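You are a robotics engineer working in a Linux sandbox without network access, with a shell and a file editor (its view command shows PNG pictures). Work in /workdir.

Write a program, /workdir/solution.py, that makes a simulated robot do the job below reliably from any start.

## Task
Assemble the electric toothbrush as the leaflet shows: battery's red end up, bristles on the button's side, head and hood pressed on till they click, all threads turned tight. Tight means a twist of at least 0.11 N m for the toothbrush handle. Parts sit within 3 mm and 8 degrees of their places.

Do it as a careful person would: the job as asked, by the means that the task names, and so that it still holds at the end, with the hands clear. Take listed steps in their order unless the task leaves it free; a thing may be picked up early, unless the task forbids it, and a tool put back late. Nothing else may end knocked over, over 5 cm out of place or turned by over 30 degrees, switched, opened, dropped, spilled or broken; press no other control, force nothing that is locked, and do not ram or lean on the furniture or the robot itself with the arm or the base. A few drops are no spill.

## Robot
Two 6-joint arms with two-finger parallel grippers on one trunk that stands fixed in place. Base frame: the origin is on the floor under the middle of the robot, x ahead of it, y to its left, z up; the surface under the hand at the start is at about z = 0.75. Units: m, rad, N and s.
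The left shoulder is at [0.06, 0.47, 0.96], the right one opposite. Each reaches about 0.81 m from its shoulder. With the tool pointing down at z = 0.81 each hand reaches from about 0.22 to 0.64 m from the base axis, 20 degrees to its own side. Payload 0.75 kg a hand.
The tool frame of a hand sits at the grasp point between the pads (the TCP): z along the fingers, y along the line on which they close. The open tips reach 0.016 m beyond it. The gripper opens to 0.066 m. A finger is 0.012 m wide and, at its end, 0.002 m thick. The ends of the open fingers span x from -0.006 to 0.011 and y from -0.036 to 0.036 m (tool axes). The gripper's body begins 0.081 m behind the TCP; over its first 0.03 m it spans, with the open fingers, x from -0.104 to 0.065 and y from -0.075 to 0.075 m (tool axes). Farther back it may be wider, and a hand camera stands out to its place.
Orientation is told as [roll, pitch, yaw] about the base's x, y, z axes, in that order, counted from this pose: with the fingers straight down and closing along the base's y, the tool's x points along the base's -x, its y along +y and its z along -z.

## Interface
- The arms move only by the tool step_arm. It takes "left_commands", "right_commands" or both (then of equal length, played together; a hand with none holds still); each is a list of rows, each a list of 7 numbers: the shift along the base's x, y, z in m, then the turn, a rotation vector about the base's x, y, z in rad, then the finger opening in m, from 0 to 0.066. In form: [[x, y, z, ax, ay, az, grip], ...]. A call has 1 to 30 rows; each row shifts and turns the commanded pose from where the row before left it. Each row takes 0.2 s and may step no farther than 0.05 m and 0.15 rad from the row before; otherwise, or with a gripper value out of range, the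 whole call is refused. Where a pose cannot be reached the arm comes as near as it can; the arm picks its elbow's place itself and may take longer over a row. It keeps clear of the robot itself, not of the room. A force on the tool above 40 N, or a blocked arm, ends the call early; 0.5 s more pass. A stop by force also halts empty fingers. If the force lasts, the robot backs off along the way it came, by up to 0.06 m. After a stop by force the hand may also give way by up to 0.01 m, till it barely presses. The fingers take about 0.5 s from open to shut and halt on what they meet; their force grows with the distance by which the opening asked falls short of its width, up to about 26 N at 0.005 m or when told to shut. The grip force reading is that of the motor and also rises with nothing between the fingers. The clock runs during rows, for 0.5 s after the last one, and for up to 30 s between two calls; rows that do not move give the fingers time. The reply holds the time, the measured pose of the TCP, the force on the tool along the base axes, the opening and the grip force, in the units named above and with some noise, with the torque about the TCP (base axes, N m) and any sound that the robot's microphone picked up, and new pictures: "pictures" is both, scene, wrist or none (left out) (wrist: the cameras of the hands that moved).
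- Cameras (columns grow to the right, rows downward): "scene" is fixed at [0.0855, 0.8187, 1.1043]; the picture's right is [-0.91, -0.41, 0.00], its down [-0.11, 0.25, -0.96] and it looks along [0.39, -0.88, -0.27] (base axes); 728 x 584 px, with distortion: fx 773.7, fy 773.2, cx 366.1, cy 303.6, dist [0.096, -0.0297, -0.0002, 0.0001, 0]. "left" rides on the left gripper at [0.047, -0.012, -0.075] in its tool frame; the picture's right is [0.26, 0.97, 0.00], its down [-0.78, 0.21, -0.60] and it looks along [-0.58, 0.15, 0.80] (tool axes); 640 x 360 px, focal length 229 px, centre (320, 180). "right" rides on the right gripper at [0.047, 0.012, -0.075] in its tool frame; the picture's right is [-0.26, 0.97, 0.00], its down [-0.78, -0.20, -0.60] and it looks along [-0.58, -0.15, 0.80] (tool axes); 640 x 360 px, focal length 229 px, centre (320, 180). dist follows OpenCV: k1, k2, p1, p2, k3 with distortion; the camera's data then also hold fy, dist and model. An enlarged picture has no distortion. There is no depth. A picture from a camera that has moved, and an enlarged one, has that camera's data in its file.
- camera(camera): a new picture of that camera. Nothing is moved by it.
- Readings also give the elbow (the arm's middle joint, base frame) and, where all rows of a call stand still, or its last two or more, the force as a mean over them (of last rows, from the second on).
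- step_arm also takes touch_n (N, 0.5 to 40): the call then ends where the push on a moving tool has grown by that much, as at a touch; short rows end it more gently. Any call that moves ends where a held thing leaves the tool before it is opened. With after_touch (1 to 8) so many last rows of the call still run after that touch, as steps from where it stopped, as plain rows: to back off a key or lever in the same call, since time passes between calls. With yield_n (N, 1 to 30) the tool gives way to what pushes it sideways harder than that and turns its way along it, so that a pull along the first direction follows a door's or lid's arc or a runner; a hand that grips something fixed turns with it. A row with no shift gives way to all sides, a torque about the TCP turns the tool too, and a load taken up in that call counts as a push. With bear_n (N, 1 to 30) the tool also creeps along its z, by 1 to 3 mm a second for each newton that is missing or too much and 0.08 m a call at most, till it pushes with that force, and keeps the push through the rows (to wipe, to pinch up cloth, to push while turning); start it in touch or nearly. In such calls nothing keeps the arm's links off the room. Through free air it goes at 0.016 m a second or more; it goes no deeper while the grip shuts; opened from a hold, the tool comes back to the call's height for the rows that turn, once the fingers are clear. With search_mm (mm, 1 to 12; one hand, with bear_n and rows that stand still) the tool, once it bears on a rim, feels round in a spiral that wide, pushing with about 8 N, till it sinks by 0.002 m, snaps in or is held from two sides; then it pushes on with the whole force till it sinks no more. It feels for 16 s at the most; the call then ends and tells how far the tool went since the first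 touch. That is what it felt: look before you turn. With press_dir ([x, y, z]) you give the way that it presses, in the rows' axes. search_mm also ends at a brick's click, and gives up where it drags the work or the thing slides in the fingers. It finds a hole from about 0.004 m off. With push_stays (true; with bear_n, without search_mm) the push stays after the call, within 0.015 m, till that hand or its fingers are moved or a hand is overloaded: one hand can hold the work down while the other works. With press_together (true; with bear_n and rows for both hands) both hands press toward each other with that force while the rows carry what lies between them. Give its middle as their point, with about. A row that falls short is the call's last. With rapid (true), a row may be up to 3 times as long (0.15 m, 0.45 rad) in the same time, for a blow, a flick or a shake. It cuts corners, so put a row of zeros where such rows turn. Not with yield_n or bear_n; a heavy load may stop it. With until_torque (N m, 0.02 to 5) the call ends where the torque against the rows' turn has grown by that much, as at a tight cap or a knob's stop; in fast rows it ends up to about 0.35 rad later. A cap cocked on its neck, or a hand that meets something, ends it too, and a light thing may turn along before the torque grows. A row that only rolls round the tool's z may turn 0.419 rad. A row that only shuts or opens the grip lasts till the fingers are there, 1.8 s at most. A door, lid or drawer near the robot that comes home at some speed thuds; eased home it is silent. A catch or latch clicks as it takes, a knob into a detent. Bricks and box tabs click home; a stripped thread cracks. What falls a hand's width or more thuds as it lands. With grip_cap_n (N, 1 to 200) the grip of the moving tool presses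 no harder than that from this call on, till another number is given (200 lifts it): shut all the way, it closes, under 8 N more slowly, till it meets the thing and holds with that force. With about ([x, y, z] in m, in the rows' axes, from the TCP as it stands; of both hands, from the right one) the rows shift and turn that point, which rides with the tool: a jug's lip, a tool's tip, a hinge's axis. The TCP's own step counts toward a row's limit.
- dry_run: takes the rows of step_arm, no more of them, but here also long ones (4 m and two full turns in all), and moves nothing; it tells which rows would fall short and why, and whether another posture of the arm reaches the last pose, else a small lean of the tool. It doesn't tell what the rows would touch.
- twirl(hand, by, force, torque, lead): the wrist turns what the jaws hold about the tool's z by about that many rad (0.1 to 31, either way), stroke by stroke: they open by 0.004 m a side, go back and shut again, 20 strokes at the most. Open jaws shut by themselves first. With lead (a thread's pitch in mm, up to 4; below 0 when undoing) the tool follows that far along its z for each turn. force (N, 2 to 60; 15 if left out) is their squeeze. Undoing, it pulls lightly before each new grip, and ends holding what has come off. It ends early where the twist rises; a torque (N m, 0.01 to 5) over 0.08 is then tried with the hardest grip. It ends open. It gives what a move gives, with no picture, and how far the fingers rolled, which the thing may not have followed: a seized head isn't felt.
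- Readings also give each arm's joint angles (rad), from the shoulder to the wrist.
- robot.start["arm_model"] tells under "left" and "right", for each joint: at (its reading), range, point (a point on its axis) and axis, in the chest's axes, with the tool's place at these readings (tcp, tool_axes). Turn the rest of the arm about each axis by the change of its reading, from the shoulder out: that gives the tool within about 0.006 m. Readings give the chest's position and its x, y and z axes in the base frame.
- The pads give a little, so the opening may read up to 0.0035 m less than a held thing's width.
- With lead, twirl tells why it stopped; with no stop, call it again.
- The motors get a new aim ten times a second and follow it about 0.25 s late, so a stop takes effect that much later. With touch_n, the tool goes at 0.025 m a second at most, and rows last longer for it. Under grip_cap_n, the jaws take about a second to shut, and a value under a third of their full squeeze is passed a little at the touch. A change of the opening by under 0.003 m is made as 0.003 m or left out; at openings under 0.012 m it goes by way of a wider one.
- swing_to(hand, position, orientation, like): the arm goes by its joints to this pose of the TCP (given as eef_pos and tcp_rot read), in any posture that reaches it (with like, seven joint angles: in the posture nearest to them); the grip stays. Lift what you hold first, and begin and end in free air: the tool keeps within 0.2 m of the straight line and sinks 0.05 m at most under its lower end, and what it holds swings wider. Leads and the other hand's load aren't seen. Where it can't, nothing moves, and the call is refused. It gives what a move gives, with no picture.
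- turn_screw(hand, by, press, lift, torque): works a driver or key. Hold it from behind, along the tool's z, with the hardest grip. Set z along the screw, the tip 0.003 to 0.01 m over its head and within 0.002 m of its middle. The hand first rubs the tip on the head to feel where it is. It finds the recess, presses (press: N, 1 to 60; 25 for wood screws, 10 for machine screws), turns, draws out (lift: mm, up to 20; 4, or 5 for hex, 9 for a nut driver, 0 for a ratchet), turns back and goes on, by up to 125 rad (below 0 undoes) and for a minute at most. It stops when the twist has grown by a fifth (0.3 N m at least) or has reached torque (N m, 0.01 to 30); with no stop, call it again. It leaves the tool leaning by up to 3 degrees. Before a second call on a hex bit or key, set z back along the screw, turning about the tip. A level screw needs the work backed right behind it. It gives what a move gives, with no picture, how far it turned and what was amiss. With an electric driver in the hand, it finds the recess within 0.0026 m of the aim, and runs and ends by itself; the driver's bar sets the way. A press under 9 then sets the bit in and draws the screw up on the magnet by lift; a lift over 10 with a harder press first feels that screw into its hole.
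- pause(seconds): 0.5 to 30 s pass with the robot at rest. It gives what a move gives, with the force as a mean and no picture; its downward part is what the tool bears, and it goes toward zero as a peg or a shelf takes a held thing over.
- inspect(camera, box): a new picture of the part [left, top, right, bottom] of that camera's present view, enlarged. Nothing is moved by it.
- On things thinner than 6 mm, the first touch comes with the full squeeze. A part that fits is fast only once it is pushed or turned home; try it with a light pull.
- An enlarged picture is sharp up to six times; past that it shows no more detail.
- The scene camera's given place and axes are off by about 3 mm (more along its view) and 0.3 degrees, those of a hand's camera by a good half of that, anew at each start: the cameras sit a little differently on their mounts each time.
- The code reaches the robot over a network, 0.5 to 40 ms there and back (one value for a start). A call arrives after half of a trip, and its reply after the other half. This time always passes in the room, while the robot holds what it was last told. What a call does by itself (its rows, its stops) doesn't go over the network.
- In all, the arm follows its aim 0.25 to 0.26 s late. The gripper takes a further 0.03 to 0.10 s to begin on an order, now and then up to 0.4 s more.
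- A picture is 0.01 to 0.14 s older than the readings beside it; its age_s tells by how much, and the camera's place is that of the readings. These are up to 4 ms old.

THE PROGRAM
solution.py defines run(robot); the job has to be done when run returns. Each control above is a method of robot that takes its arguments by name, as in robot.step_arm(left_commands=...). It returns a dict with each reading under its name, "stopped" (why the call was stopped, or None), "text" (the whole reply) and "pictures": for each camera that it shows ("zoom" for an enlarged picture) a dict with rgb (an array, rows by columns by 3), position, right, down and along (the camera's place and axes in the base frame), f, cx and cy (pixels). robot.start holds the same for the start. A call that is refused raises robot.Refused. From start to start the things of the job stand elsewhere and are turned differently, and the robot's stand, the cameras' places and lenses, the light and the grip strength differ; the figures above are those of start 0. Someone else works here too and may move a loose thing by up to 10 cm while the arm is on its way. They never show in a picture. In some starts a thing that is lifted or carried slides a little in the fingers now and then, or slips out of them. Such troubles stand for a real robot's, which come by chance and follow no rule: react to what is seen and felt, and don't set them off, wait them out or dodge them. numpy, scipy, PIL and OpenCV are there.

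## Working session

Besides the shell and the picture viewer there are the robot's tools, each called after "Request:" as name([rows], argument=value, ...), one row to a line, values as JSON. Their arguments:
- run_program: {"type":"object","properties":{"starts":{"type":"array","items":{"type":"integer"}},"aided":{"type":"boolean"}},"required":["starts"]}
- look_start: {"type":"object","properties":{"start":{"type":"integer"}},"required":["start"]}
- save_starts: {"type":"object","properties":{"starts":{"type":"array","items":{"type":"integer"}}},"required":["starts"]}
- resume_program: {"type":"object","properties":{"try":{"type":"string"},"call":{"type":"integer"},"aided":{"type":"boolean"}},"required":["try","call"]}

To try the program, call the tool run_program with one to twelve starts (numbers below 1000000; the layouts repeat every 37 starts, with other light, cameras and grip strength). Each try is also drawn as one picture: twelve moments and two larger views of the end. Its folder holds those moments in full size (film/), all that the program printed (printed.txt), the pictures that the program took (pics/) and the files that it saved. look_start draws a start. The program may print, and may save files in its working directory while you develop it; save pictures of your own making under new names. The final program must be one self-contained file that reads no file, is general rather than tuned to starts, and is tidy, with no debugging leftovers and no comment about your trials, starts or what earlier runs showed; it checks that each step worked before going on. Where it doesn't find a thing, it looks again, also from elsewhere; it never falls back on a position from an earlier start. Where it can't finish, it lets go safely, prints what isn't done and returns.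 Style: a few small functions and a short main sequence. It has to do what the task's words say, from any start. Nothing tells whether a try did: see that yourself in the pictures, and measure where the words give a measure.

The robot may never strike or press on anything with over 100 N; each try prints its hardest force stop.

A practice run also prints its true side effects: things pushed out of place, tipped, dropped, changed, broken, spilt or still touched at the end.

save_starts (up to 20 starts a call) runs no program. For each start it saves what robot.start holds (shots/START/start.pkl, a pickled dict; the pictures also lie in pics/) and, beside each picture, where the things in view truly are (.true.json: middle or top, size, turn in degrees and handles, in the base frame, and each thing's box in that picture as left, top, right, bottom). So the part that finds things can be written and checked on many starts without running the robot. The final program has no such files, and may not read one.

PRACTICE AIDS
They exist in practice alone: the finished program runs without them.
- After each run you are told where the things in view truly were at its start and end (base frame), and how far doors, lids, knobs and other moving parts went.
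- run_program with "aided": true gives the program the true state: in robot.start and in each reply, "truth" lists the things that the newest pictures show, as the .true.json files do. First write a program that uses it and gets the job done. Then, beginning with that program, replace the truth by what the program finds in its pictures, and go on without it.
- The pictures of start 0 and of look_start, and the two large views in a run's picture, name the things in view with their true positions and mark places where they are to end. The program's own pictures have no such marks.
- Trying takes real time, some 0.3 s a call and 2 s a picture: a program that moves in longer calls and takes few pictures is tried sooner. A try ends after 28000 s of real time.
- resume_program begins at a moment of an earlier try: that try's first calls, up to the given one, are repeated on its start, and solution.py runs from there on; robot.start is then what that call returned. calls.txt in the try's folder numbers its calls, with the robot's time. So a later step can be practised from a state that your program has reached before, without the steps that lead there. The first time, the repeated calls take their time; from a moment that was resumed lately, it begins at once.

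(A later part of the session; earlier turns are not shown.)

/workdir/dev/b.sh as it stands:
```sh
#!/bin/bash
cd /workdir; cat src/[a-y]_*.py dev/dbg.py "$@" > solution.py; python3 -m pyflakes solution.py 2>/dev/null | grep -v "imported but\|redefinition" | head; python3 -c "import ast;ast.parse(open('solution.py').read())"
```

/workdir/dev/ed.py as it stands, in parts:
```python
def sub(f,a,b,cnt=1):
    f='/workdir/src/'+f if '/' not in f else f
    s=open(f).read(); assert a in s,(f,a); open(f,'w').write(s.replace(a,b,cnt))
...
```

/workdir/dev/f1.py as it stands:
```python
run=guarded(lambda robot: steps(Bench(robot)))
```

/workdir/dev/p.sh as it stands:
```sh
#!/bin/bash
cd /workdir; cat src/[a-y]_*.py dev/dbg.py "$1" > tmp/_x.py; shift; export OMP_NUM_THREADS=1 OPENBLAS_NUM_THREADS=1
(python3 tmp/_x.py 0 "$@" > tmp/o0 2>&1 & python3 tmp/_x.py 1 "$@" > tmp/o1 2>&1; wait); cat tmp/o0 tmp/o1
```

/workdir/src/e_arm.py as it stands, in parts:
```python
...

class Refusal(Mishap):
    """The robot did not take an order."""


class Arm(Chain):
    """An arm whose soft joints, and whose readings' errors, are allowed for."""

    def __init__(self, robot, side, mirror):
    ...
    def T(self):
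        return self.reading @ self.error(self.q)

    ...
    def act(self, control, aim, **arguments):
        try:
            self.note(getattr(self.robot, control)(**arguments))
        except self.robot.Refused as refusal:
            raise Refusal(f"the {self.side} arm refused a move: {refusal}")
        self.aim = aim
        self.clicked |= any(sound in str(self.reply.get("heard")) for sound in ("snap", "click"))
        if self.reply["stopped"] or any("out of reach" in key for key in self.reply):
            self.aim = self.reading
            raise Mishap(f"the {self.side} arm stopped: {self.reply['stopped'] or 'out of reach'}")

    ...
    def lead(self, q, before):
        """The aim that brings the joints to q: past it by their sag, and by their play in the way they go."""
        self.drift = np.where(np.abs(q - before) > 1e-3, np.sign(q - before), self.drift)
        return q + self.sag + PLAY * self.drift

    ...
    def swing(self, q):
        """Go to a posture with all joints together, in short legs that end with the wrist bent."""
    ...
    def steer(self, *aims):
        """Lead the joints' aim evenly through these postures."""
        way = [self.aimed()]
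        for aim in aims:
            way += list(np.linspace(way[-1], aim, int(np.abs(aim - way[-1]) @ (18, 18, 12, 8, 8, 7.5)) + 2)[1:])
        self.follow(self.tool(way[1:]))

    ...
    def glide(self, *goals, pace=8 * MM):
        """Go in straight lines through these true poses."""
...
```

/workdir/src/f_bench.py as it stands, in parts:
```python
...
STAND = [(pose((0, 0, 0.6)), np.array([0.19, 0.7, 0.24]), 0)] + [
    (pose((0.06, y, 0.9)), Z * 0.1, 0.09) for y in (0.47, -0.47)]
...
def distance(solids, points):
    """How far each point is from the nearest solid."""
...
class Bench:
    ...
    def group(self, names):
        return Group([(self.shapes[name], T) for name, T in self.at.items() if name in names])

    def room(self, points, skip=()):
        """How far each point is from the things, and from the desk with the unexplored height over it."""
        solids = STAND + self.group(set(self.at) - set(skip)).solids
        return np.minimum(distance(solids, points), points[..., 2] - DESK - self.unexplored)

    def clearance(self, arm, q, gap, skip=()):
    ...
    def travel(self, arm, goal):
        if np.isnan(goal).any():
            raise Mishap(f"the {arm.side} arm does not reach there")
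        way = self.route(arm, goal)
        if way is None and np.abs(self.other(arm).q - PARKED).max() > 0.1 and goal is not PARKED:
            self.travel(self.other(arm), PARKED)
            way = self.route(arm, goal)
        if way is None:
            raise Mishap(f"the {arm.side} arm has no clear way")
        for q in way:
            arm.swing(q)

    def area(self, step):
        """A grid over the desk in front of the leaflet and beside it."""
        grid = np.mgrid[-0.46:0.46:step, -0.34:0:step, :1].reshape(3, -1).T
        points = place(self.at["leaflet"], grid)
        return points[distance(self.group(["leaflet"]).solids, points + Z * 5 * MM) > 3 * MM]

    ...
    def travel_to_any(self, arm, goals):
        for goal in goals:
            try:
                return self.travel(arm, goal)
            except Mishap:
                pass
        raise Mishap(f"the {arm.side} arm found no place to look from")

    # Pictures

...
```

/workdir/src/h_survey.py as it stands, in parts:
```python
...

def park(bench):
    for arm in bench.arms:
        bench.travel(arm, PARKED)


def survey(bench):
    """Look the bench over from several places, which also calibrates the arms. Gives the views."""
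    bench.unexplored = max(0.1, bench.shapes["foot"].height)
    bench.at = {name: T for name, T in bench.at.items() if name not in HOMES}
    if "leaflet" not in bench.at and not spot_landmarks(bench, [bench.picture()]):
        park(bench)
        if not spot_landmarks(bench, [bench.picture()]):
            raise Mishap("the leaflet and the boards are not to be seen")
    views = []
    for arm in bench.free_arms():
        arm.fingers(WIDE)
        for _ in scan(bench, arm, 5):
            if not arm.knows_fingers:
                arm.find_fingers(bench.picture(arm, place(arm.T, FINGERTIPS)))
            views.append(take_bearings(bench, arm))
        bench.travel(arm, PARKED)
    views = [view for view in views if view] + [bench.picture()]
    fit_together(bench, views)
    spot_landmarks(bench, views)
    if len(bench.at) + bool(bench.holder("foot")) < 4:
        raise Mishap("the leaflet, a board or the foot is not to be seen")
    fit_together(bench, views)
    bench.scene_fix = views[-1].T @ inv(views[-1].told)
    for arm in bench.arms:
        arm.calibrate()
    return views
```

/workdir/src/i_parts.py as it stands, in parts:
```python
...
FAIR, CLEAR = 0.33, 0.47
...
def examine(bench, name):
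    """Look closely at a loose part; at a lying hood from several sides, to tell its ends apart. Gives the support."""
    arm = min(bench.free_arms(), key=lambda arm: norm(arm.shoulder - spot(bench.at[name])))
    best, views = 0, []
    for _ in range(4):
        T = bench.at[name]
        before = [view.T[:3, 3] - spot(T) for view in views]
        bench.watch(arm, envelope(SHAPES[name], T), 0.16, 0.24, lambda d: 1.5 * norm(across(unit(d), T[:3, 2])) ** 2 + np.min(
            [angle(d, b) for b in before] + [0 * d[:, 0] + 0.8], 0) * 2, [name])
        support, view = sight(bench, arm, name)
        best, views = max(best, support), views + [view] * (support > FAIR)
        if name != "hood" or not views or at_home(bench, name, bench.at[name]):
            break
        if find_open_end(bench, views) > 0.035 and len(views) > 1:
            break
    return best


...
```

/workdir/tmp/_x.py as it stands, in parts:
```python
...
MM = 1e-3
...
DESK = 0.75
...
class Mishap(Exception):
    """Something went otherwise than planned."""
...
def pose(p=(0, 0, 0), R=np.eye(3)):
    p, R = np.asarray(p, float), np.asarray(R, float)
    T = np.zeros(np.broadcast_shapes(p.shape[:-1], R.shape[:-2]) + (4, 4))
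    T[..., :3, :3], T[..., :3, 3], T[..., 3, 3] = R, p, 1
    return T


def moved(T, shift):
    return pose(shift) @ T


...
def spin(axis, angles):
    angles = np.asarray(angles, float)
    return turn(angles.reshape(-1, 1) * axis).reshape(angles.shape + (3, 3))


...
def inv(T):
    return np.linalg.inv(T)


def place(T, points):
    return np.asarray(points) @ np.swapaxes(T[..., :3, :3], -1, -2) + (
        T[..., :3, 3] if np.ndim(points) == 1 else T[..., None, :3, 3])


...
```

View /workdir/tmp/a.png

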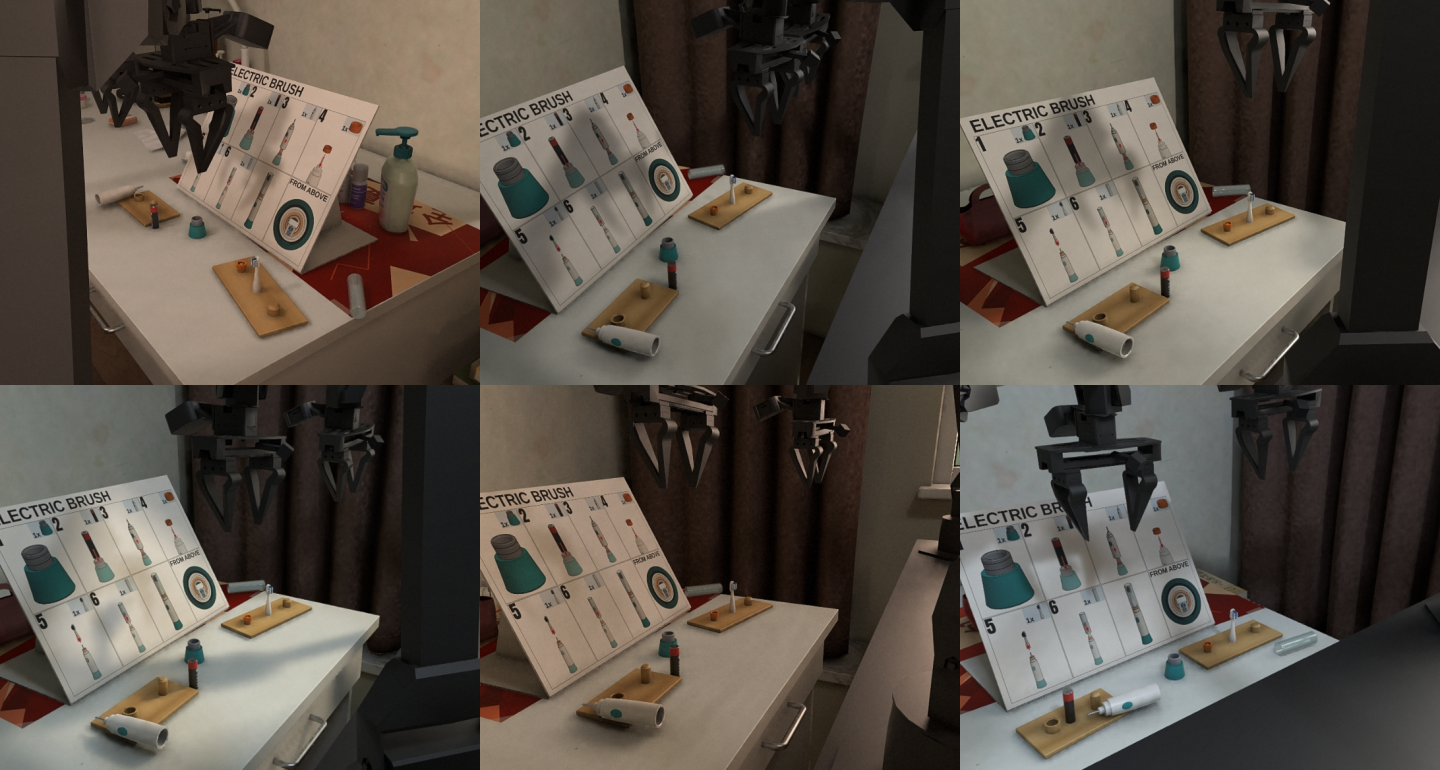

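```bash
cd /workdir && python3 - <<'EOF'
import cv2,numpy as np
ims=[cv2.resize(cv2.imread(f'/workdir/shots/{s}/pics/000_scene.png'),(546,438),interpolation=cv2.INTER_AREA) for s in (106,130,107,128,110,125)]
ims=[np.clip((i/max(np.percentile(i,98),20))**.75*255,0,255).astype('uint8') for i in ims]
cv2.imwrite('/workdir/tmp/a.png',np.vstack([np.hstack(ims[:3]),np.hstack(ims[3:])]))
EOF
cat src/j_grips.py src/k_handling.py
```

```text
# ------------------------------------------------- choosing grips and places

# In millimetres: where along a part it may be held, and its thickness there; how high above the desk it sits on the
# toothbrush, and the heights at which it halts on its way down. Last, the most that it is pressed with (N).
Part = namedtuple("Part", "heights thickness seat stops press")
PARTS = {"foot": Part((35,), 27, 0, (), 0),
         "battery": Part((41, 37, 12), 14.2, 6, (45, 12), 0),
         "handle": Part((30, 23, 70), 27.5, 29, (65, 44, 29.5), 0),
         "ring": Part((4.5,), 16.5, 107, (141, 122, 110), 0),
         "head": Part((20, 15), 11, 115, (141, 125), 21),
         "hood": Part((30, 38, 22, 50, 64), 24, 99, (189, 150, 118, 102.5), 27)}
TILTS = np.array([-125, -90, -70, -55, -45, -30, 0, 20, 35, 45, 55, 62, 70, 80, 90, 105, 125]) * DEG
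SPINS = np.arange(48) * np.pi / 24
STAND_OFF = 60 * MM
PAD = np.array([3, 0, 9]) * MM


def opening(name, spare=12):
    return (PARTS[name].thickness + spare) * MM


@functools.lru_cache(None)
def grips(name):
    """The part's pose in the tool's frame for each way to hold it, and the cost of each at each spin round the part."""
    shape, heights = SHAPES[name], PARTS[name].heights
    tilt, height, depth = (a.ravel() for a in np.meshgrid(TILTS, heights, (5, 9, 12)))
    holds = pose((3 * X + depth[:, None] * Z) * MM, spin(Y, np.pi + tilt)) @ pose(-Z * height[:, None] * MM)
    axis = place(holds, core(shape, 20))
    fits = (distance(shape.solids, place(inv(holds), HAND_BALLS[:, :3])) > HAND_BALLS[:, 3] + 3 * MM).all(1)
    fits &= ((axis[..., 2] > 22 * MM - STAND_OFF) | (np.abs(axis[..., 0]) > 30 * MM)).all(1)
    cost = np.abs(tilt - 40 * DEG) + (tilt < 0) + 0.06 * depth + 0.02 * np.abs(height - heights[0])
    cost = cost[:, None] + 0 * SPINS
    if name == "head":
        bristles = -spun(holds[:, None], -SPINS)[..., :3, 1]
        askew = angle(bristles, -holds[:, None, :3, 0])
        cost += np.where((np.abs(bristles[..., 1]) > 0.3) & (np.abs(tilt[:, None]) < 60 * DEG), np.inf, np.minimum(askew, 1.2))
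    return holds[fits], cost[fits]


def effort(bench, arm, name, tools, rise):
    """What it costs to have the tool at each of these poses, to rise from there and to draw back."""
    shape, tools = tools.shape[:-2], tools.reshape(-1, 4, 4)
    q, cost = postures(arm, tools)
    back = -tools[:, :3, 2] * STAND_OFF
    for shift, spare in ((0 * back, 0.5 * MM), (back / 3, 2 * MM), (back, 6 * MM), (0 * back + Z * rise, 2 * MM)):
        k = np.flatnonzero(cost < 8)
        if len(k):
            there = arm.reach(moved(tools[k], shift[k]), np.sign(q[k, 4]))
            room = bench.clearance(arm, there, opening(name), [name]) - spare
            cost[k] += 0.4 * awkwardness(there) + np.where(room > 0, 0.6 * np.exp(-np.abs(room) / (3 * MM)), np.inf)
            cost[k] += np.where(np.abs(there - q[k]).max(1) < 0.8, 0, np.inf)
    return np.where(cost < 8, cost, np.inf).reshape(shape)


def efforts(bench, name, T, rise=40 * MM, coarse=1):
    """The effort at a part's pose for each arm, each grip and each spin round the part."""
    tools = spun(T, SPINS[::coarse]) @ inv(grips(name)[0])[:, None]
    return np.repeat([effort(bench, arm, name, tools, rise) for arm in bench.arms], coarse, 2)


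def choose_grip(bench, name, take, put):
    """From the efforts at two places: the least cost, with its arm and the part's pose in that tool."""
    holds, liking = grips(name)
    cost = liking + take + put.min(2, keepdims=True) + RNG.random((len(holds), 1)) * min(0.3 * bench.mishaps, 0.9)
    a, h, s = np.unravel_index(cost.argmin(), cost.shape)
    return cost.min(), bench.arms[a], spun(holds[h], -SPINS[s])


def goal_on_toothbrush(bench, name):
    """Where a part is let go, and how far above that it is brought."""
    stops = PARTS[name].stops
    return bench.at["foot"] @ lift(stops[-1]), (stops[0] + 22 - stops[-1]) * MM


def surely_on_desk(bench, points, margin):
    """Whether each point lies no farther out than the boards do, by a margin."""
    frame = inv(bench.at["leaflet"])
    corners = np.vstack([place(frame @ bench.at[name], SHAPES[name].members[0][0].points) for name in BOARDS])
    x, y, _ = np.moveaxis(place(frame, points), -1, 0)
    return (y > corners[:, 1].min() + margin) & (x > corners[:, 0].min() + margin) & (x < corners[:, 0].max() - margin)


def free_points(bench, name):
    """Points that are surely on the desk, and the room round each."""
    points = bench.area(0.01)
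    points = ground(bench, points[surely_on_desk(bench, points, 15 * MM)])
    return points, distance(bench.group(set(bench.at) - {name}).solids, points + Z * 5 * MM)


def from_above(arm, points, height):
    """The posture with the fingers straight down at a height over each point (mm), and the wrist's roll at zero."""
    q = arm.reach(pose(points + Z * height * MM, TOOL_DOWN), 1)
    return q * (1, 1, 1, 1, 1, 0)


def screwing_effort(arm, points):
    return sum(awkwardness(from_above(arm, points, height)) for height in (105, 165))


def choose_site(bench):
    """Where the foot should stand for the work, if it is not well enough where it is."""
    points, room = free_points(bench, "foot")
    here = spot(bench.at["foot"])
    points = np.vstack([here, points])
    room = np.r_[distance(bench.group(set(bench.at) - {"foot"}).solids, here + Z * 5 * MM), room]
    far = np.max([norm((points - arm.shoulder)[:, :2]) for arm in bench.arms], 0)
    cost = (np.min([screwing_effort(arm, points) for arm in bench.arms], 0) * 3 + 6 * np.maximum(far - 0.66, 0)
            + np.exp((35 * MM - room) / 0.01) + norm(points - here))
    best = 1 + np.where(room > 27 * MM, cost, np.inf)[1:].argmin()
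    LOG('site', '', here=here, cost=cost[0], best=points[best], there=cost[best])
    return pose(points[best]) if cost[0] > cost[best] + 0.8 else None


def resting_places(bench, name, upright, shun="foot"):
    """Poses on the bare desk from which a part is likely to be taken more easily, the most promising first."""
    shape = SHAPES[name]
    points, room = free_points(bench, name)
    solids = bench.group(set(bench.at) - {name}).solids
    if upright:
        poses = pose(points, spin(Z, -np.pi / 2))
    else:
        axes = heading(np.arange(90, 271, 30) * DEG)
        poses = along(points[:, None] + Z * shape.radius + axes * -shape.height / 2, axes).reshape(-1, 4, 4)
        poses = poses[surely_on_desk(bench, place(poses, core(shape, 2)), 0).all(1)]
    axis = place(poses, core(shape))
    room = distance(solids, axis * (1, 1, 0) + Z * (DESK + 5 * MM)).min(1) - shape.radius
    far = np.sort([norm(axis[:, 3] - arm.shoulder) for arm in bench.arms], 0)
    cost = np.exp((16 * MM - room) / 0.01) + 8 * np.maximum(far[0] - 0.52, 0) + 3 * far[1] + 0.5 * poses[:, 0, 2]
    cost += np.exp((0.055 - distance(bench.group({"foot", shun} - {name}).solids, axis[:, 3])) / 0.025)
    poses = poses[room > 4 * MM][np.argsort(cost[room > 4 * MM])]
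    while len(poses):
        yield poses[0]
        poses = poses[norm(place(poses, core(shape, 2)) - place(poses[0], core(shape, 2))).max(1) > 0.045]


def choose_stopover(bench, name, take, put=None, shun="foot"):
    """The best place at which to set a part down on its way: the cost of the harder leg, the pose, the arm and the hold."""
    best = np.inf, None, None, None
    poses = resting_places(bench, name, name in ("ring", "head"), shun)
    for count, T in zip(range(90 * int(np.isfinite(take.min()))), poses):
        between = efforts(bench, name, T, coarse=1 if name == "head" else 4)
        first, arm, hold = choose_grip(bench, name, take, between)
        onward = 0 if put is None else min(choose_grip(bench, name, between, put)[0], 6 + between.min())
        cost = max(first - 1.5, onward) + 0.01 * count
        if cost < best[0]:
            best = cost, T, arm, hold
        if best[0] < 2.2 + 0.04 * count:
            break
    return best


# --------------------------------------------------------- taking and putting

def grip_point(arm):
    """Where the held part's axis passes between the pads, in the tool's frame."""
    return spot(arm.hold, (PAD - spot(arm.hold)) @ arm.hold[:3, 2])


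def look_at(bench, arm, name):
    """See where a thing stands to this hand."""
    support, view = sight(bench, arm, name)
    if support <= FAIR:
        raise Mishap(f"the {name} is not where it was")
    arm.trust(view)
    return view


def grips_it(arm, name):
    return 0.6 * PARTS[name].thickness < arm.gap / MM < PARTS[name].thickness + 3.5


def shut_on(arm, name):
    arm.fingers(0)
    LOG('gap', name, gap=arm.gap * 1e3, force=arm.reply[arm.side + '_grasp_force'])
    if not grips_it(arm, name):
        raise Mishap(f"the fingers missed the {name}")


def pick(bench, arm, name, hold):
    """Grip a part so that it has this pose in the tool's frame."""
    T = bench.at[name] @ inv(hold)
    arm.fingers(opening(name))
    bench.travel(arm, arm.reach(T @ lift(-STAND_OFF / MM), np.sign(postures(arm, T)[0][4])))
    look_at(bench, arm, name)
    T, arm.hold = bench.at[name] @ inv(hold), hold
    arm.approach(T, grip_point(arm), T[:3, 2], 2.2 * MM)
    LOG('grasp', name, miss=arm.miss(T, grip_point(arm)) * 1e3, turn=offset(T, arm.T, T[:3, 3])[3:] / DEG)
    shut_on(arm, name)
    H = inv(arm.T) @ bench.at.pop(name)
    arm.hold = pose(spot(H) * (1, 0, 1), arc(H[:3, 2], H[:3, 2] * (1, 0, 1)) @ H[:3, :3])
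    arm.load = name


def rise(arm, by):
    arm.glide(moved(arm.T, Z * by), pace=4 * MM)


def held(arm, slide):
    """A guess for the part in the hand, which may have slid by some millimetres."""
    T = arm.T @ arm.hold
    side = unit(across(arm.T[:3, 1], T[:3, 2]))
    axes = np.stack([np.cross(side, T[:3, 2]), side, T[:3, 2]], 1)
    return Guess(T, place(arm.T, grip_point(arm)), (slide, 0.7, slide, 1, 1.5 * slide, 2), SHAPES[arm.load], axes)


def check_load(bench, arm):
    """See how the part lies in the fingers."""
    view = bench.picture(arm, envelope(SHAPES[arm.load], arm.T @ arm.hold))
    near, far = held(arm, 1.5), held(arm, 5)
    support, body = max((hunt([view], near, 2000, 4, 8) + 0.04, near), (hunt([view], far, 5000, 5, 8), far),
                        key=lambda fit: fit[0])
    LOG('load', arm.load, view, [body], support, change=offset(body.T, body.expected, body.about) * np.repeat([1e3, 1 / DEG], 3))
    if support > 0.3:
        arm.hold = inv(arm.T) @ body.T


def tool_for(arm, T):
    """The tool's pose, near its present one, that has the held part at T; round parts may be spun."""
    now = arm.T @ arm.hold
    if arm.load != "head":
        T = pose(spot(T), arc(now[:3, 2], T[:3, 2]) @ now[:3, :3])
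    return T @ inv(arm.hold)


def carry(bench, arm, parts, height):
    """Bring the held part to a height over the easiest of these poses."""
    tools = parts @ inv(arm.hold)
    cost = effort(bench, arm, arm.load, tools, height)
    if np.isinf(cost.min()):
        raise Mishap(f"the {arm.load} cannot be put in its place as it is held")
    T = tools[cost.argmin()]
    bench.travel(arm, arm.reach(moved(T, Z * height), np.sign(postures(arm, T)[0][4])))
    return parts[cost.argmin()]


def let_go(arm, spare):
    """Open the fingers and draw the hand back along them."""
    arm.steer(arm.relaxed())
    arm.load = None
    arm.fingers(arm.gap + spare * MM)
    arm.glide(arm.T @ lift(-STAND_OFF / MM), pace=4 * MM)


def put_down(bench, arm, T):
    """Set the held part on the desk at T, spun as suits the arm."""
    name = arm.load
    T = carry(bench, arm, spun(T, SPINS), 40 * MM)
    check_load(bench, arm)
    view = take_bearings(bench, arm)
    if view:
        arm.trust(view)
    goal, point = T @ inv(arm.hold), grip_point(arm)
    arm.approach(moved(goal, Z * 5 * MM), point, -Z, 4 * MM)
    arm.advance(moved(goal, -Z * 3 * MM), point, -Z, 2 * MM, give=4 * MM)
    LOG('down', name, miss=arm.miss(goal, point) * 1e3)
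    bench.at[name] = T
    let_go(arm, 14)
    look_at(bench, arm, name)


def unload(bench, arm):
    """Set the held part down wherever that is easy."""
    for upright in (True, False):
        for _, T in zip(range(15), resting_places(bench, arm.load, upright)):
            if effort(bench, arm, arm.load, spun(T, SPINS) @ inv(arm.hold), 40 * MM).min() < 4:
                return put_down(bench, arm, T)
    raise Mishap(f"there is no place to put the {arm.load} down")


def move(bench, name, T, arm, hold):
    LOG('move', name, to=spot(T) * 1e3, axis=T[:3, 2], tilt=np.arctan2(-hold[0, 2], -hold[2, 2]) / DEG, left=arm.mirror < 0)
    pick(bench, arm, name, hold)
    rise(arm, 40 * MM)
    put_down(bench, arm, T)


def direct_grip(bench, name):
    """The best way to take a part to the toothbrush at once, and the efforts at both ends."""
    take, put = efforts(bench, name, bench.at[name]), efforts(bench, name, *goal_on_toothbrush(bench, name))
    return choose_grip(bench, name, take, put), take, put


def hindrances(bench, name):
    """For each other loose part, about what this one would cost without it; the least first."""
    axis, found = place(bench.at[name], core(SHAPES[name])), []
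    for other in sorted(set(bench.at) & set(HOMES) - {name}):
        apart = distance(bench.group([other]).solids, axis).min()
        T = bench.at.pop(other)
        (cost, _, _), take, _ = direct_grip(bench, name)
        bench.at[other] = T
        found.append((min(cost + 0.5, take.min() + 7 + 20 * apart, 12 + 20 * apart), other))
    return sorted(found)


def improve(bench, name, cost, take, put):
    """Move a part that is hard to get, or one that hinders it. Tells whether that was worth doing."""
    detour, *way_round = choose_stopover(bench, name, take, put)
    for promise, other in sorted([(detour + 2 * (name == "head"), name), *hindrances(bench, name)]):
        if promise < cost - 1.5:
            first, *how = (detour, *way_round) if other == name else choose_stopover(
                bench, other, efforts(bench, other, bench.at[other]), shun=name)
            if np.isfinite(first):
                move(bench, other, *how)
                return True
    return False


def plan_grip(bench, name):
    """The arm and the hold that take a part to the toothbrush; things are moved first where there is no good one."""
    if name not in bench.at:
        raise Mishap(f"the {name} is not to be found")
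    for changes_left in (3, 2, 1, 0):
        (cost, arm, hold), take, put = direct_grip(bench, name)
        LOG('grip', name, cost=min(cost, 99), tilt=np.arctan2(-hold[0, 2], -hold[2, 2]) / DEG, left=arm.mirror < 0, take=min(take.min(), 99))
        if cost < 4.5 or not (changes_left and improve(bench, name, cost, take, put)):
            break
    if np.isinf(cost):
        raise Mishap(f"the {name} cannot be brought to the toothbrush")
    return arm, hold
```

View /workdir/tmp/a.png

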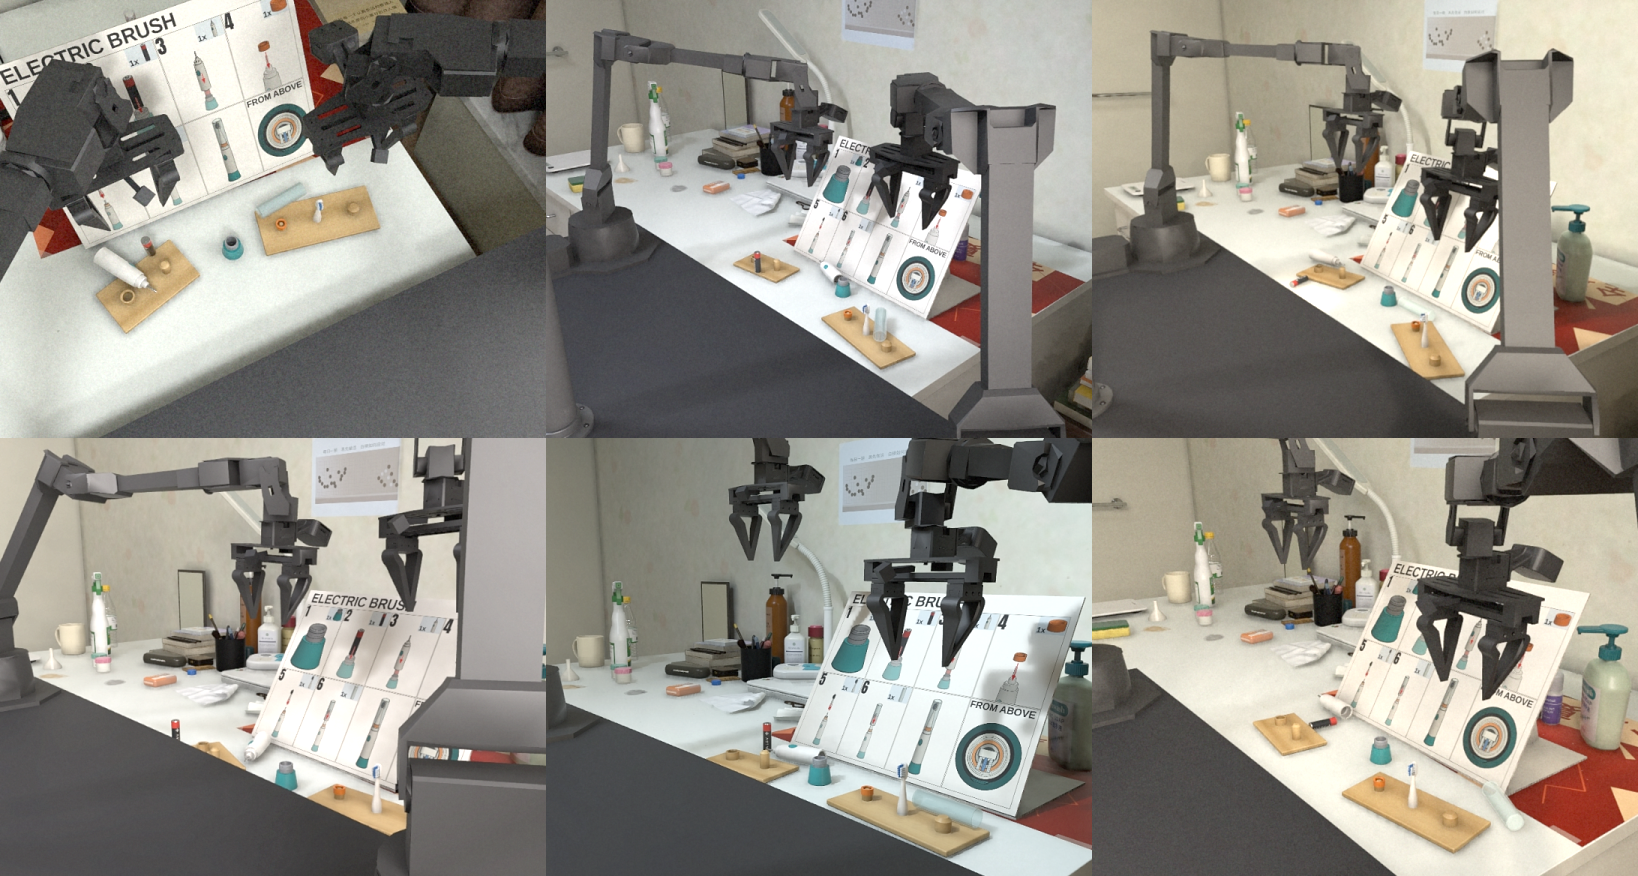

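```bash
cd /workdir && cat src/l_build.py; for r in 040_start42 042_start49 042_start82; do echo $r; awk '{print $4}' runs/$r/calls.txt | sort | uniq -c | tr '\n' ' '; tail -1 runs/$r/calls.txt; grep "^   \[" runs/$r/log.txt | tr '\n' ' '; echo; done
```

```text
# ----------------------------------------------------- building the toothbrush

BUTTON = np.array([0, -13.8, 76.5]) * MM
TIGHT, SURELY_TIGHT = 0.125, 0.17


def joint_region(bench, name, T):
    """Points round the lower end of a part at T and round the toothbrush below it."""
    stack = bench.shapes["foot"]
    low = min(spot(T)[2] - DESK, stack.height) - 35 * MM - 0.7 * SHAPES[name].height
    return np.vstack([envelope(SHAPES[name], T, high=65 * MM), envelope(stack, bench.at["foot"], low)])


def stand_by(bench, arm, name, T, near=0.2):
    """Let the other hand's camera watch a part at T and the toothbrush, from the side."""
    own = unit(across(place(arm.T, arm.mount[:3, 3]) - spot(bench.at["foot"]), Z))
    front = -bench.at["foot"][:3, 1] * (name == "head")
    bench.watch(bench.other(arm), joint_region(bench, name, T), near, near + 0.13,
                lambda d: (unit(d) @ front - 4 * norm(d) - 2 * unit(d)[:, 2] ** 2
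                           - 3 * np.abs(np.abs(unit(across(d, Z)) @ own) - 0.45)), ["foot"])


def see_joint(bench, arm, name, part):
    """Fit a part and the toothbrush together, in both hands' pictures. Gives the part's support."""
    base = resting(bench, "foot", bench.at["foot"], 2, 0.1)
    views = [bench.picture(a, joint_region(bench, name, part.T)) for a in (arm, bench.other(arm))]
    if None in views:
        raise Mishap("the toothbrush is out of sight")
    supports = match(views, [part, base])
    if name == "head":
        respin(views, part, 24)
    for view in views:
        LOG('joint', name, view, [part, base], supports, **({} if view is views[0] else dict(change=offset(part.T, part.expected, part.about) * np.repeat([1e3, 1 / DEG], 3), off=(spot(part.T) - spot(base.T)) * 1e3, tilt=part.T[:2, 2] / DEG, spin=rotvec((inv(base.T) @ part.T)[:3, :3])[2] / DEG)))
    if supports[1] < 0.27:
        raise Mishap("the toothbrush is not where it was")
    arm.trust(views[0])
    bench.at["foot"] = base.T
    if name == "head":
        any(find_button(bench, view) for view in views)
    return supports[0]


def measure(bench, arm):
    """See how the held part stands to the toothbrush."""
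    for _ in range(2):
        part = held(arm, 1.5)
        if see_joint(bench, arm, arm.load, part) > 0.25:
            arm.hold = inv(arm.T) @ part.T
            return
        check_load(bench, arm)
    raise Mishap(f"the {arm.load} is not to be seen in the hand")


def on_toothbrush(bench, T):
    """How high (mm) a part at T is on the toothbrush, or None if it is not on it."""
    x, y, z = spot(inv(bench.at["foot"]) @ T)
    if np.hypot(x, y) < 8 * MM and 0 < z < bench.shapes["foot"].height and T[2, 2] > 0.9:
        return z / MM


def tip_height(arm):
    return (spot(arm.T @ arm.hold)[2] - DESK) / MM


def over_axis(bench, arm, height):
    """The tool's pose that has the held part upright on the toothbrush's axis; the hood makes way for the bristles."""
    aside = -3 * Y * (arm.load == "hood" and height > 140)
    return tool_for(arm, bench.at["foot"] @ pose((aside + height * Z) * MM))


def misalignment(bench, arm, height):
    """How far the held part's lower end is off the toothbrush's axis (mm), and how far it is turned amiss (degrees)."""
    T, tip = over_axis(bench, arm, height), spot(arm.hold)
    return norm(arm.miss(T, tip)[:2]) / MM, norm(offset(T, arm.T, tip)[3:] * (1, 1, 0.7)) / DEG


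def hover(bench, arm, height):
    """Bring the held part's lower end down to this height over the toothbrush, by sight."""
    for _ in range(5):
        measure(bench, arm)
        if max(misalignment(bench, arm, height)) < 1.8 and abs(tip_height(arm) - height) < 4:
            return
        arm.approach(over_axis(bench, arm, height), spot(arm.hold), -Z, 2 * MM)


def sink(bench, arm, height):
    """Lower the held part to this height, more firmly while it is seen to be centred. Tells whether it got there."""
    for give in (6, 8, 10):
        arm.advance(over_axis(bench, arm, height), spot(arm.hold), -Z, 2.5 * MM, give * MM, 1.1 * MM)
        measure(bench, arm)
        aside, askew = misalignment(bench, arm, height)
        if arm.clicked or tip_height(arm) < height + 2.7:
            return arm.clicked or arm.load != "head" or askew < 3
        if aside > 1.2:
            break
    return False


def thread_on(bench, arm):
    """Get the held part down onto the toothbrush, from stop to stop; where it catches, lift it and aim anew."""
    first, *stops = PARTS[arm.load].stops
    for _ in range(6):
        if on_toothbrush(bench, arm.T @ arm.hold) is None:
            hover(bench, arm, first)
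        else:
            measure(bench, arm)
        if all(tip_height(arm) < height or sink(bench, arm, height) for height in stops):
            return
        LOG('caught', arm.load, at=tip_height(arm), amiss=misalignment(bench, arm, 0))
        rise(arm, (first + 10 - tip_height(arm)) * MM)
    raise Mishap(f"the {arm.load} does not go on")


def press_home(arm):
    """Press the held part down, harder and harder, till it clicks."""
    T, part, force = arm.T, PARTS[arm.load], 6
    while not arm.clicked and force <= part.press and tip_height(arm) > part.seat - 8:
        before = tip_height(arm)
        arm.steer(arm.bear(arm.reach(moved(T, Z * (arm.T - T)[2, 3])) + arm.sag, force, spot(arm.hold)))
        LOG('press', arm.load, f=force, tip=tip_height(arm), F=arm.reply[arm.side + '_force'], gap=arm.gap * 1e3, side=(arm.T - T)[:2, 3] * 1e3)
        force += 3 * (tip_height(arm) > before - 1)


def see_seat(bench, arm, name, height):
    """The pose of a part that is expected on the toothbrush at about this height."""
    T = bench.at["foot"] @ lift(height)
    part = Guess(T, spot(T), (1.5, 1.5, 3, 1, 1, 4), SHAPES[name])
    if see_joint(bench, arm, name, part) < 0.25 or on_toothbrush(bench, part.T) is None:
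        raise Mishap(f"the {name} is not on the toothbrush")
    return part.T


def clasp(bench, arm, height, roll):
    """The tool's pose on the toothbrush's axis with the fingers straight down, and the wrist at this roll."""
    T = pose(spot(bench.at["foot"], height * MM), TOOL_DOWN)
    return spun(T, roll - arm.mirror * arm.reach(T, 1)[5])


def wrist_arm(bench):
    return min(bench.free_arms(), key=lambda arm: screwing_effort(arm, spot(bench.at["foot"])))


def go_above(bench, arm, roll):
    arm.fingers(opening("handle"))
    bench.travel(arm, arm.reach(clasp(bench, arm, 155, roll), 1))


def twist_handle(bench, arm, by, force):
    """Grip the handle from above, clear of its button, push and turn it. Gives the twist that it took."""
    T = clasp(bench, arm, bench.built["handle"] + 80, arm.mirror * arm.q[5])
    arm.approach(T, PAD * Z, -Z, 1.5 * MM)
    LOG('clasp', '', miss=arm.miss(T, PAD * Z) * 1e3, tilt=arm.T[:2, 2] / DEG)
    shut_on(arm, "handle")
    twist = arm.roll(arm.push(force), by)
    LOG('twist', '', twist, F=arm.reply[arm.side + '_force'], z=(arm.T[2, 3] - DESK) * 1e3)
    let_go(arm, 16)
    return twist


def screw_tight(bench):
    """Screw the handle down, pushing so that the desk holds the foot, till the twist is enough."""
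    arm, force = wrist_arm(bench), 23
    go_above(bench, arm, -2.6)
    stand_by(bench, arm, "handle", bench.at["foot"] @ lift(60), near=0.28)
    idle, twist = arm.roll(arm.aimed(), 1), 0
    for _ in range(14):
        go_above(bench, arm, -2.6)
        height = bench.built.pop("handle")
        bench.note_seat("foot", 0)
        try:
            height = on_toothbrush(bench, see_seat(bench, arm, "handle", height))
        finally:
            bench.note_seat("handle", height)
        if height < 25.3 and twist > (SURELY_TIGHT if force < 32 else TIGHT):
            return bench.note_seat("handle", 24)
        force = min(force + 3 * (height < 25.3), 32)
        twist = twist_handle(bench, arm, 5.2, force) - idle
    raise Mishap("the handle does not get tight")


def find_button(bench, view):
    """Tells whether the view shows the whole button; if so, the foot's -y is made to point to it."""
    base = spot(bench.at["foot"])
    sides = bearing(view.T[:3, 3] - base) + np.arange(-62, 63) * DEG
    points = base + norm(BUTTON[:2]) * heading(sides)[:, None] + Z * (BUTTON[2] + np.arange(-6, 7)[:, None] * MM)
    u, v, seen = view.pixels(view.project(points))
    redness = view.tone[v, u, 1] / view.tone[v, u, 0]
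    teal = (seen & (redness < np.percentile(redness, 75) - 0.1)).sum(1)
    side = sides @ teal / max(teal.sum(), 1)
    LOG('button', '', count=teal.sum(), width=(teal > 3).sum(), at=side / DEG, off=(side - sides[62]) / DEG)
    near = np.abs(sides - side) < 25 * DEG
    whole = 400 < teal.sum() < min(700, 1.1 * teal[near].sum()) and abs(side - sides[62]) < 38 * DEG and seen[near].all()
    if whole:
        bench.at["foot"] = pose(base, spin(Z, side + np.pi / 2))
    return whole


def turn_button(bench, side):
    """Turn the toothbrush on the desk till its button points to this side."""
    arm = wrist_arm(bench)
    for roll in (0, 1.05, -1.05, 2.1, -2.1, 2.8):
        go_above(bench, arm, roll)
        if find_button(bench, look_at(bench, arm, "foot")):
            break
    else:
        raise Mishap("the button is not to be seen")
    by = wrap(bearing(-bench.at["foot"][:3, 1]) - side)
    if abs(by) > 10 * DEG:
        go_above(bench, arm, -by / 2)
        look_at(bench, arm, "foot")
        twist_handle(bench, arm, by, -np.inf)
        bench.at["foot"] = spun(bench.at["foot"], -by)


def see_button(bench, front):
    """Look at the toothbrush from this side to see exactly where its button points. Tells whether it points there."""
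    arm = min(bench.free_arms(), key=lambda arm: angle(across(arm.shoulder - spot(bench.at["foot"]), Z), front))
    region = envelope(bench.shapes["foot"], bench.at["foot"], 40 * MM, 110 * MM)
    bench.watch(arm, region, 0.14, 0.26, lambda d: 5 * unit(across(d, Z)) @ front + unit(d) @ front, ["foot"])
    return find_button(bench, look_at(bench, arm, "foot")) and angle(-bench.at["foot"][:3, 1], front) < 20 * DEG


def face_button(bench, arm, hold):
    """Turn the button to where the bristles of a head in this hold go best; with the head in hand, only check it."""
    T, height = goal_on_toothbrush(bench, "head")
    fronts = -spun(T, SPINS)[:, :3, 1]
    cost = np.minimum(effort(bench, arm, "head", spun(T, SPINS) @ inv(hold), height), 9) + 2 * np.maximum(fronts[:, 0], 0)
    front = fronts[0 if arm.load else sum(np.roll(cost, k) for k in (-1, 0, 0, 1)).argmin()]
    for _ in range(3):
        if not arm.load:
            turn_button(bench, bearing(front))
        if see_button(bench, front):
            return
    raise Mishap("the button does not face the right way")


def fetch(bench, name):
    """Get a part into a hand and over the toothbrush. Gives that arm."""
    arm = bench.holder(name)
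    arm, hold = (arm, arm.hold) if arm else plan_grip(bench, name)
    seated = not arm.load and on_toothbrush(bench, bench.at[name])
    if name == "head" and not seated:
        face_button(bench, arm, hold)
    if not arm.load:
        pick(bench, arm, name, hold)
        KEEP(bench, name + '_held')
        if not seated:
            rise(arm, 40 * MM)
    if not seated:
        T, height = goal_on_toothbrush(bench, name)
        carry(bench, arm, spun(T, SPINS[:1 if name == "head" else None]), height)
        arm.clicked = bench.other(arm).clicked = False
    return arm


def accept(bench, arm, name):
    """Count a part that was left on the toothbrush as built in, if it sits in its place."""
    part = PARTS[name]
    bench.at[name] = bench.at["foot"] @ lift(part.seat)
    T = bench.at[name] = see_seat(bench, arm, name, part.seat)
    if on_toothbrush(bench, T) < part.seat + 2.5 and (arm.clicked or bench.other(arm).clicked or not part.press):
        del bench.at[name]
        bench.note_seat(name, part.seat)
        if name == "head" and angle(T[:3, 1], bench.at["foot"][:3, 1]) > 9 * DEG:
            raise Defeat("the head has clicked in with its bristles beside the button")


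def fit_part(bench, name):
    """Put a part on the toothbrush, and see that it sits in its place."""
    for _ in range(3):
        if name in bench.built:
            return
        arm = fetch(bench, name)
        stand_by(bench, arm, name, bench.at["foot"] @ lift((PARTS[name].stops[0] + PARTS[name].seat) / 2))
        check_load(bench, arm)
        KEEP(bench, name + '_brought')
        thread_on(bench, arm)
        press_home(arm)
        bench.at[name] = arm.T @ arm.hold
        let_go(arm, 22)
        accept(bench, arm, name)
    if name not in bench.built:
        raise Mishap(f"the {name} does not go home")


def place_foot(bench):
    """Stand the foot where both arms can work on it."""
    site = choose_site(bench)
    if site is not None:
        cost, arm, hold = choose_grip(bench, "foot", efforts(bench, "foot", bench.at["foot"]), efforts(bench, "foot", site))
        if np.isfinite(cost):
            move(bench, "foot", site, arm, hold)
040_start42
     20 camera      81 inspect     340 step_arm      88 swing_to 529 581.1 s camera
   [s0 @54 t=70]    [s1 @55 t=70]    [battery_held @70 t=72]    [battery_brought @76 t=73]    [s2 @106 t=76]    [handle_held @136 t=78]    [handle_brought @143 t=79]    [s3 @188 t=83]    [s4 @304 t=88]    [ring_held @319 t=89]    [ring_brought @324 t=90]    [s5 @357 t=94]    [head_held @407 t=99]    [head_brought @411 t=100]    [s6 @451 t=105]    [hood_held @467 t=108]    [hood_brought @473 t=109]    [end @531 t=117] 
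042_start49
     45 camera      97 inspect     431 step_arm     188 swing_to 761 918.3 s swing_to
   [s1 @61 t=83 546MB]    [s2 @102 t=86 546MB]    [battery_held @117 t=87 546MB]    [battery_brought @123 t=88 546MB]    [s3 @153 t=92 546MB]    [handle_held @165 t=94 546MB]    [handle_brought @174 t=95 546MB]    [s4 @239 t=103 546MB]    [m347 @347 t=108 546MB]    [s5 @445 t=173 620MB]    [ring_held @461 t=174 620MB]    [ring_brought @468 t=175 620MB]    [s6 @502 t=182 620MB]    [head_held @577 t=188 620MB]    [head_brought @585 t=189 620MB]    [s7 @615 t=197 620MB]    [m621 @621 t=200 620MB]    [hood_held @692 t=261 620MB]    [hood_brought @700 t=262 620MB]    [end @758 t=272 620MB] 
042_start82
     68 camera      81 inspect     194 step_arm     252 swing_to 595 875.8 s camera
   [s1 @70 t=87 528MB]    [s2 @71 t=87 528MB]    [m109 @109 t=95 611MB]    [m184 @184 t=187 677MB]    [battery_held @382 t=295 677MB]    [battery_brought @392 t=296 677MB]    [s3 @465 t=302 677MB]    [m466 @466 t=302 677MB]    [m528 @528 t=390 677MB]    [m596 @596 t=471 677MB] 
```

```bash
cd /workdir && cat dev/ed.py && cat > tmp/ed50.py <<'EOF'
from ed import *
sub('src/i_parts.py','views + [view] * (support > FAIR)','views + [view] * bool(support > FAIR)')
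sub('src/e_arm.py','''class Refusal(Mishap):
    """The robot did not take an order."""
''','''class Refusal(Mishap):
    """The robot did not take an order."""


class Halt(Mishap):
    """A move was stopped on its way."""
''')
sub('src/e_arm.py','''            raise Mishap(f"the {self.side} arm stopped''','''            raise Halt(f"the {self.side} arm stopped''')
sub('src/f_bench.py','''    def room(self, points, skip=()):
        """How far each point is from the things, and from the desk with the unexplored height over it."""
        solids = STAND + self.group(set(self.at) - set(skip)).solids
        return np.minimum(distance(solids, points), points[..., 2] - DESK - self.unexplored)
''','''    def inside(self, points):
        """How far each point is inside the space before the robot and the leaflet, where no walls or clutter are."""
        near_robot = 0.72 - 0.35 * points[..., 0] - np.abs(points[..., 1])
        x, y, _ = np.moveaxis(place(inv(self.at.get("leaflet", pose(X, spin(Z, -np.pi / 2)))), points), -1, 0)
        return np.minimum(np.maximum(near_robot, 0.55 - np.abs(x)), 0.13 - y)

    def room(self, points, skip=()):
        """How far each point is from the things, and from the desk with the unexplored height over it."""
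        solids = STAND + self.group(set(self.at) - set(skip)).solids
        return np.min([distance(solids, points), points[..., 2] - DESK - self.unexplored, self.inside(points)], 0)
''')
sub('src/f_bench.py','''                return self.travel(arm, goal)
            except Mishap:
                pass
''','''                return self.travel(arm, goal)
            except Halt:
                raise
            except Mishap:
                pass
''')
sub('src/f_bench.py','''        for q in way:
            arm.swing(q)
''','''        for q in way:
            before = arm.q
            try:
                arm.swing(q)
            except Halt:
                arm.steer(arm.lead(arm.q + np.clip(before - arm.q, -0.25, 0.25), arm.q))
                raise
''')
sub('src/h_survey.py','''def park(bench):''','''def draw_in(arm):
    """Bring a hand that is out to the side, where a wall may be, straight in before its shoulder."""
    out = abs(arm.T[1, 3]) - abs(arm.shoulder[1])
    if out > 0.08:
        arm.glide(moved(arm.T, Y * arm.mirror * (out + 0.04)), pace=15 * MM)


def park(bench):''')
sub('src/h_survey.py','''    if "leaflet" not in bench.at and not spot''','''    for arm in bench.arms:
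        draw_in(arm)
    if "leaflet" not in bench.at and not spot''')
EOF
PYTHONPATH=dev python3 tmp/ed50.py; grep -n "\] \* (\|) \* (.*[<>]" src/*.py | head; cat dev/t3.py
```

```text
def sub(f,a,b,cnt=1):
    f='/workdir/src/'+f if '/' not in f else f
    s=open(f).read(); assert a in s,(f,a); open(f,'w').write(s.replace(a,b,cnt))
def cut(f,a,b,new):
    f='/workdir/src/'+f if '/' not in f else f
    s=open(f).read(); i=s.index(a); j=s.index(b,i) if b else len(s); open(f,'w').write(s[:i]+new+s[j:])
src/b_shapes.py:119:        for a, b in zip(plate * (side, 1, 1), plate[1:] * (side, 1, 1)):
src/c_vision.py:86:            at = uv[:, None] + normal[:, None] * s[:, None] + (side * normal[:, ::-1] * (1, -1))[:, None]
src/c_vision.py:106:    normal = unit(view.project(points + 1e-4 * tangents) - uv)[..., ::-1] * (1, -1)
src/c_vision.py:214:    return fit(max([None, *finds][:1 + len(finds) * (len(finds) > 1)],
src/e_arm.py:126:        forearm = joints[..., 2:3, :] + np.linspace(0, 0.85, 5)[:, None] * (joints[..., 3:4, :] - joints[..., 2:3, :])
src/f_bench.py:167:        line = point + np.linspace(0.08, 1, 24)[:, None] * (eyes[:, None] - point)
src/h_survey.py:21:    interest = np.exp(-(norm(points - arm.shoulder) / 0.8) ** 6) * (1 + 3 * (points[:, 0] < bench.at["leaflet"][0, 3] - 0.09))
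src/k_handling.py:41:    arm.hold = pose(spot(H) * (1, 0, 1), arc(H[:3, 2], H[:3, 2] * (1, 0, 1)) @ H[:3, :3])
src/l_build.py:19:    front = -bench.at["foot"][:3, 1] * (name == "head")
src/l_build.py:76:    return norm(arm.miss(T, tip)[:2]) / MM, norm(offset(T, arm.T, tip)[3:] * (1, 1, 0.7)) / DEG
class R:
    Refused=KeyError
LOG=lambda *a,**k: None
def tp(n,t,flip):
    if t['tilt']<20: return tpose(t)
    h=SHAPES[n].height; ax=heading((t['yaw']+90+180*flip)*DEG)*np.sin(t['tilt']*DEG)+Z*np.cos(t['tilt']*DEG)
    return along(np.array(t['centre'])-ax*h/2,ax)
def setup(s):
    r=R(); r.start=pickle.load(open(f'shots/{s}/start.pkl','rb')); b=Bench(r); th=truth(s); b.unexplored=0
    for a in b.arms: a.q=PARKED
    b.at={n:tp(n,t,0) for n,t in th.items()}; L=b.at['leaflet']; b.at['leaflet']=pose((*L[:2,3],DESK),L[:3,:3]); return b,th
if __name__=='__main__' and sys.argv[1] in '01':
  for s in ([int(a) for a in sys.argv[2:]] or list(range(37)))[int(sys.argv[1])::2]:
    b,th=setup(s); t0=time.time()
    out=f'{s:2d}'; site=choose_site(b)
    if site is not None:
        c,arm,hold=choose_grip(b,'foot',efforts(b,'foot',b.at['foot']),efforts(b,'foot',site)); out+=f' foot{c:.1f}'; b.at['foot']=site
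    out+=f" top{min(screwing_effort(a,spot(b.at['foot'])) for a in b.arms):.1f}"
    for n in ('battery','handle','ring','head','hood'):
        if n=='head': b.at['foot']=pose(spot(b.at['foot']),spin(Z,-np.pi/2))
        if n in th:
            put=efforts(b,n,*goal_on_toothbrush(b,n)); out+=' |'
            for flip in range(1+(th[n]['tilt']>20)):
                b.at[n]=tp(n,th[n],flip); take=efforts(b,n,b.at[n]); c,arm,hold=choose_grip(b,n,take,put)
                out+=f' {c:.1f}' if c<9 else ' X'
                if c>4: out+=f'({choose_stopover(b,n,take,put)[0]:.1f})' if take.min()<9 else '(NOTAKE)'
            del b.at[n]
        else: out+=' | -'
        b.note_seat(n,24 if n=='handle' else PARTS[n].seat)
    print(out,f'{time.time()-t0:.0f}s',flush=True)
```

```bash
cd /workdir && bash dev/p.sh dev/t3.py 2 3 4 11 14 22 | cut -c1-150; bash dev/b.sh dev/f1.py
```

```text
 2 top0.0 | 1.0 | 1.8 2.1 | 1.2 | 5.1(1.0) | 3.2 1.7 11s
 4 top0.0 | 1.1 | 1.0 2.7 | 1.4 | 1.5 | 2.9 4.0(2.4) 10s
14 top0.0 | X(1.8) 5.8(1.8) | 2.5 3.2 | 1.5 | 1.0 | 2.4 1.7 11s
 3 top0.0 | 0.9 | X(1.6) 2.2 | 1.5 | 1.1 | 2.0 1.6 11s
11 top0.1 | 1.0 | 1.9 1.5 | 1.3 | 1.2 | 3.1 X(2.5) 11s
22 top0.0 | 1.0 | 1.8 1.0 | 1.3 | 0.9 | 4.1(inf) 4.2(inf) 15s
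```

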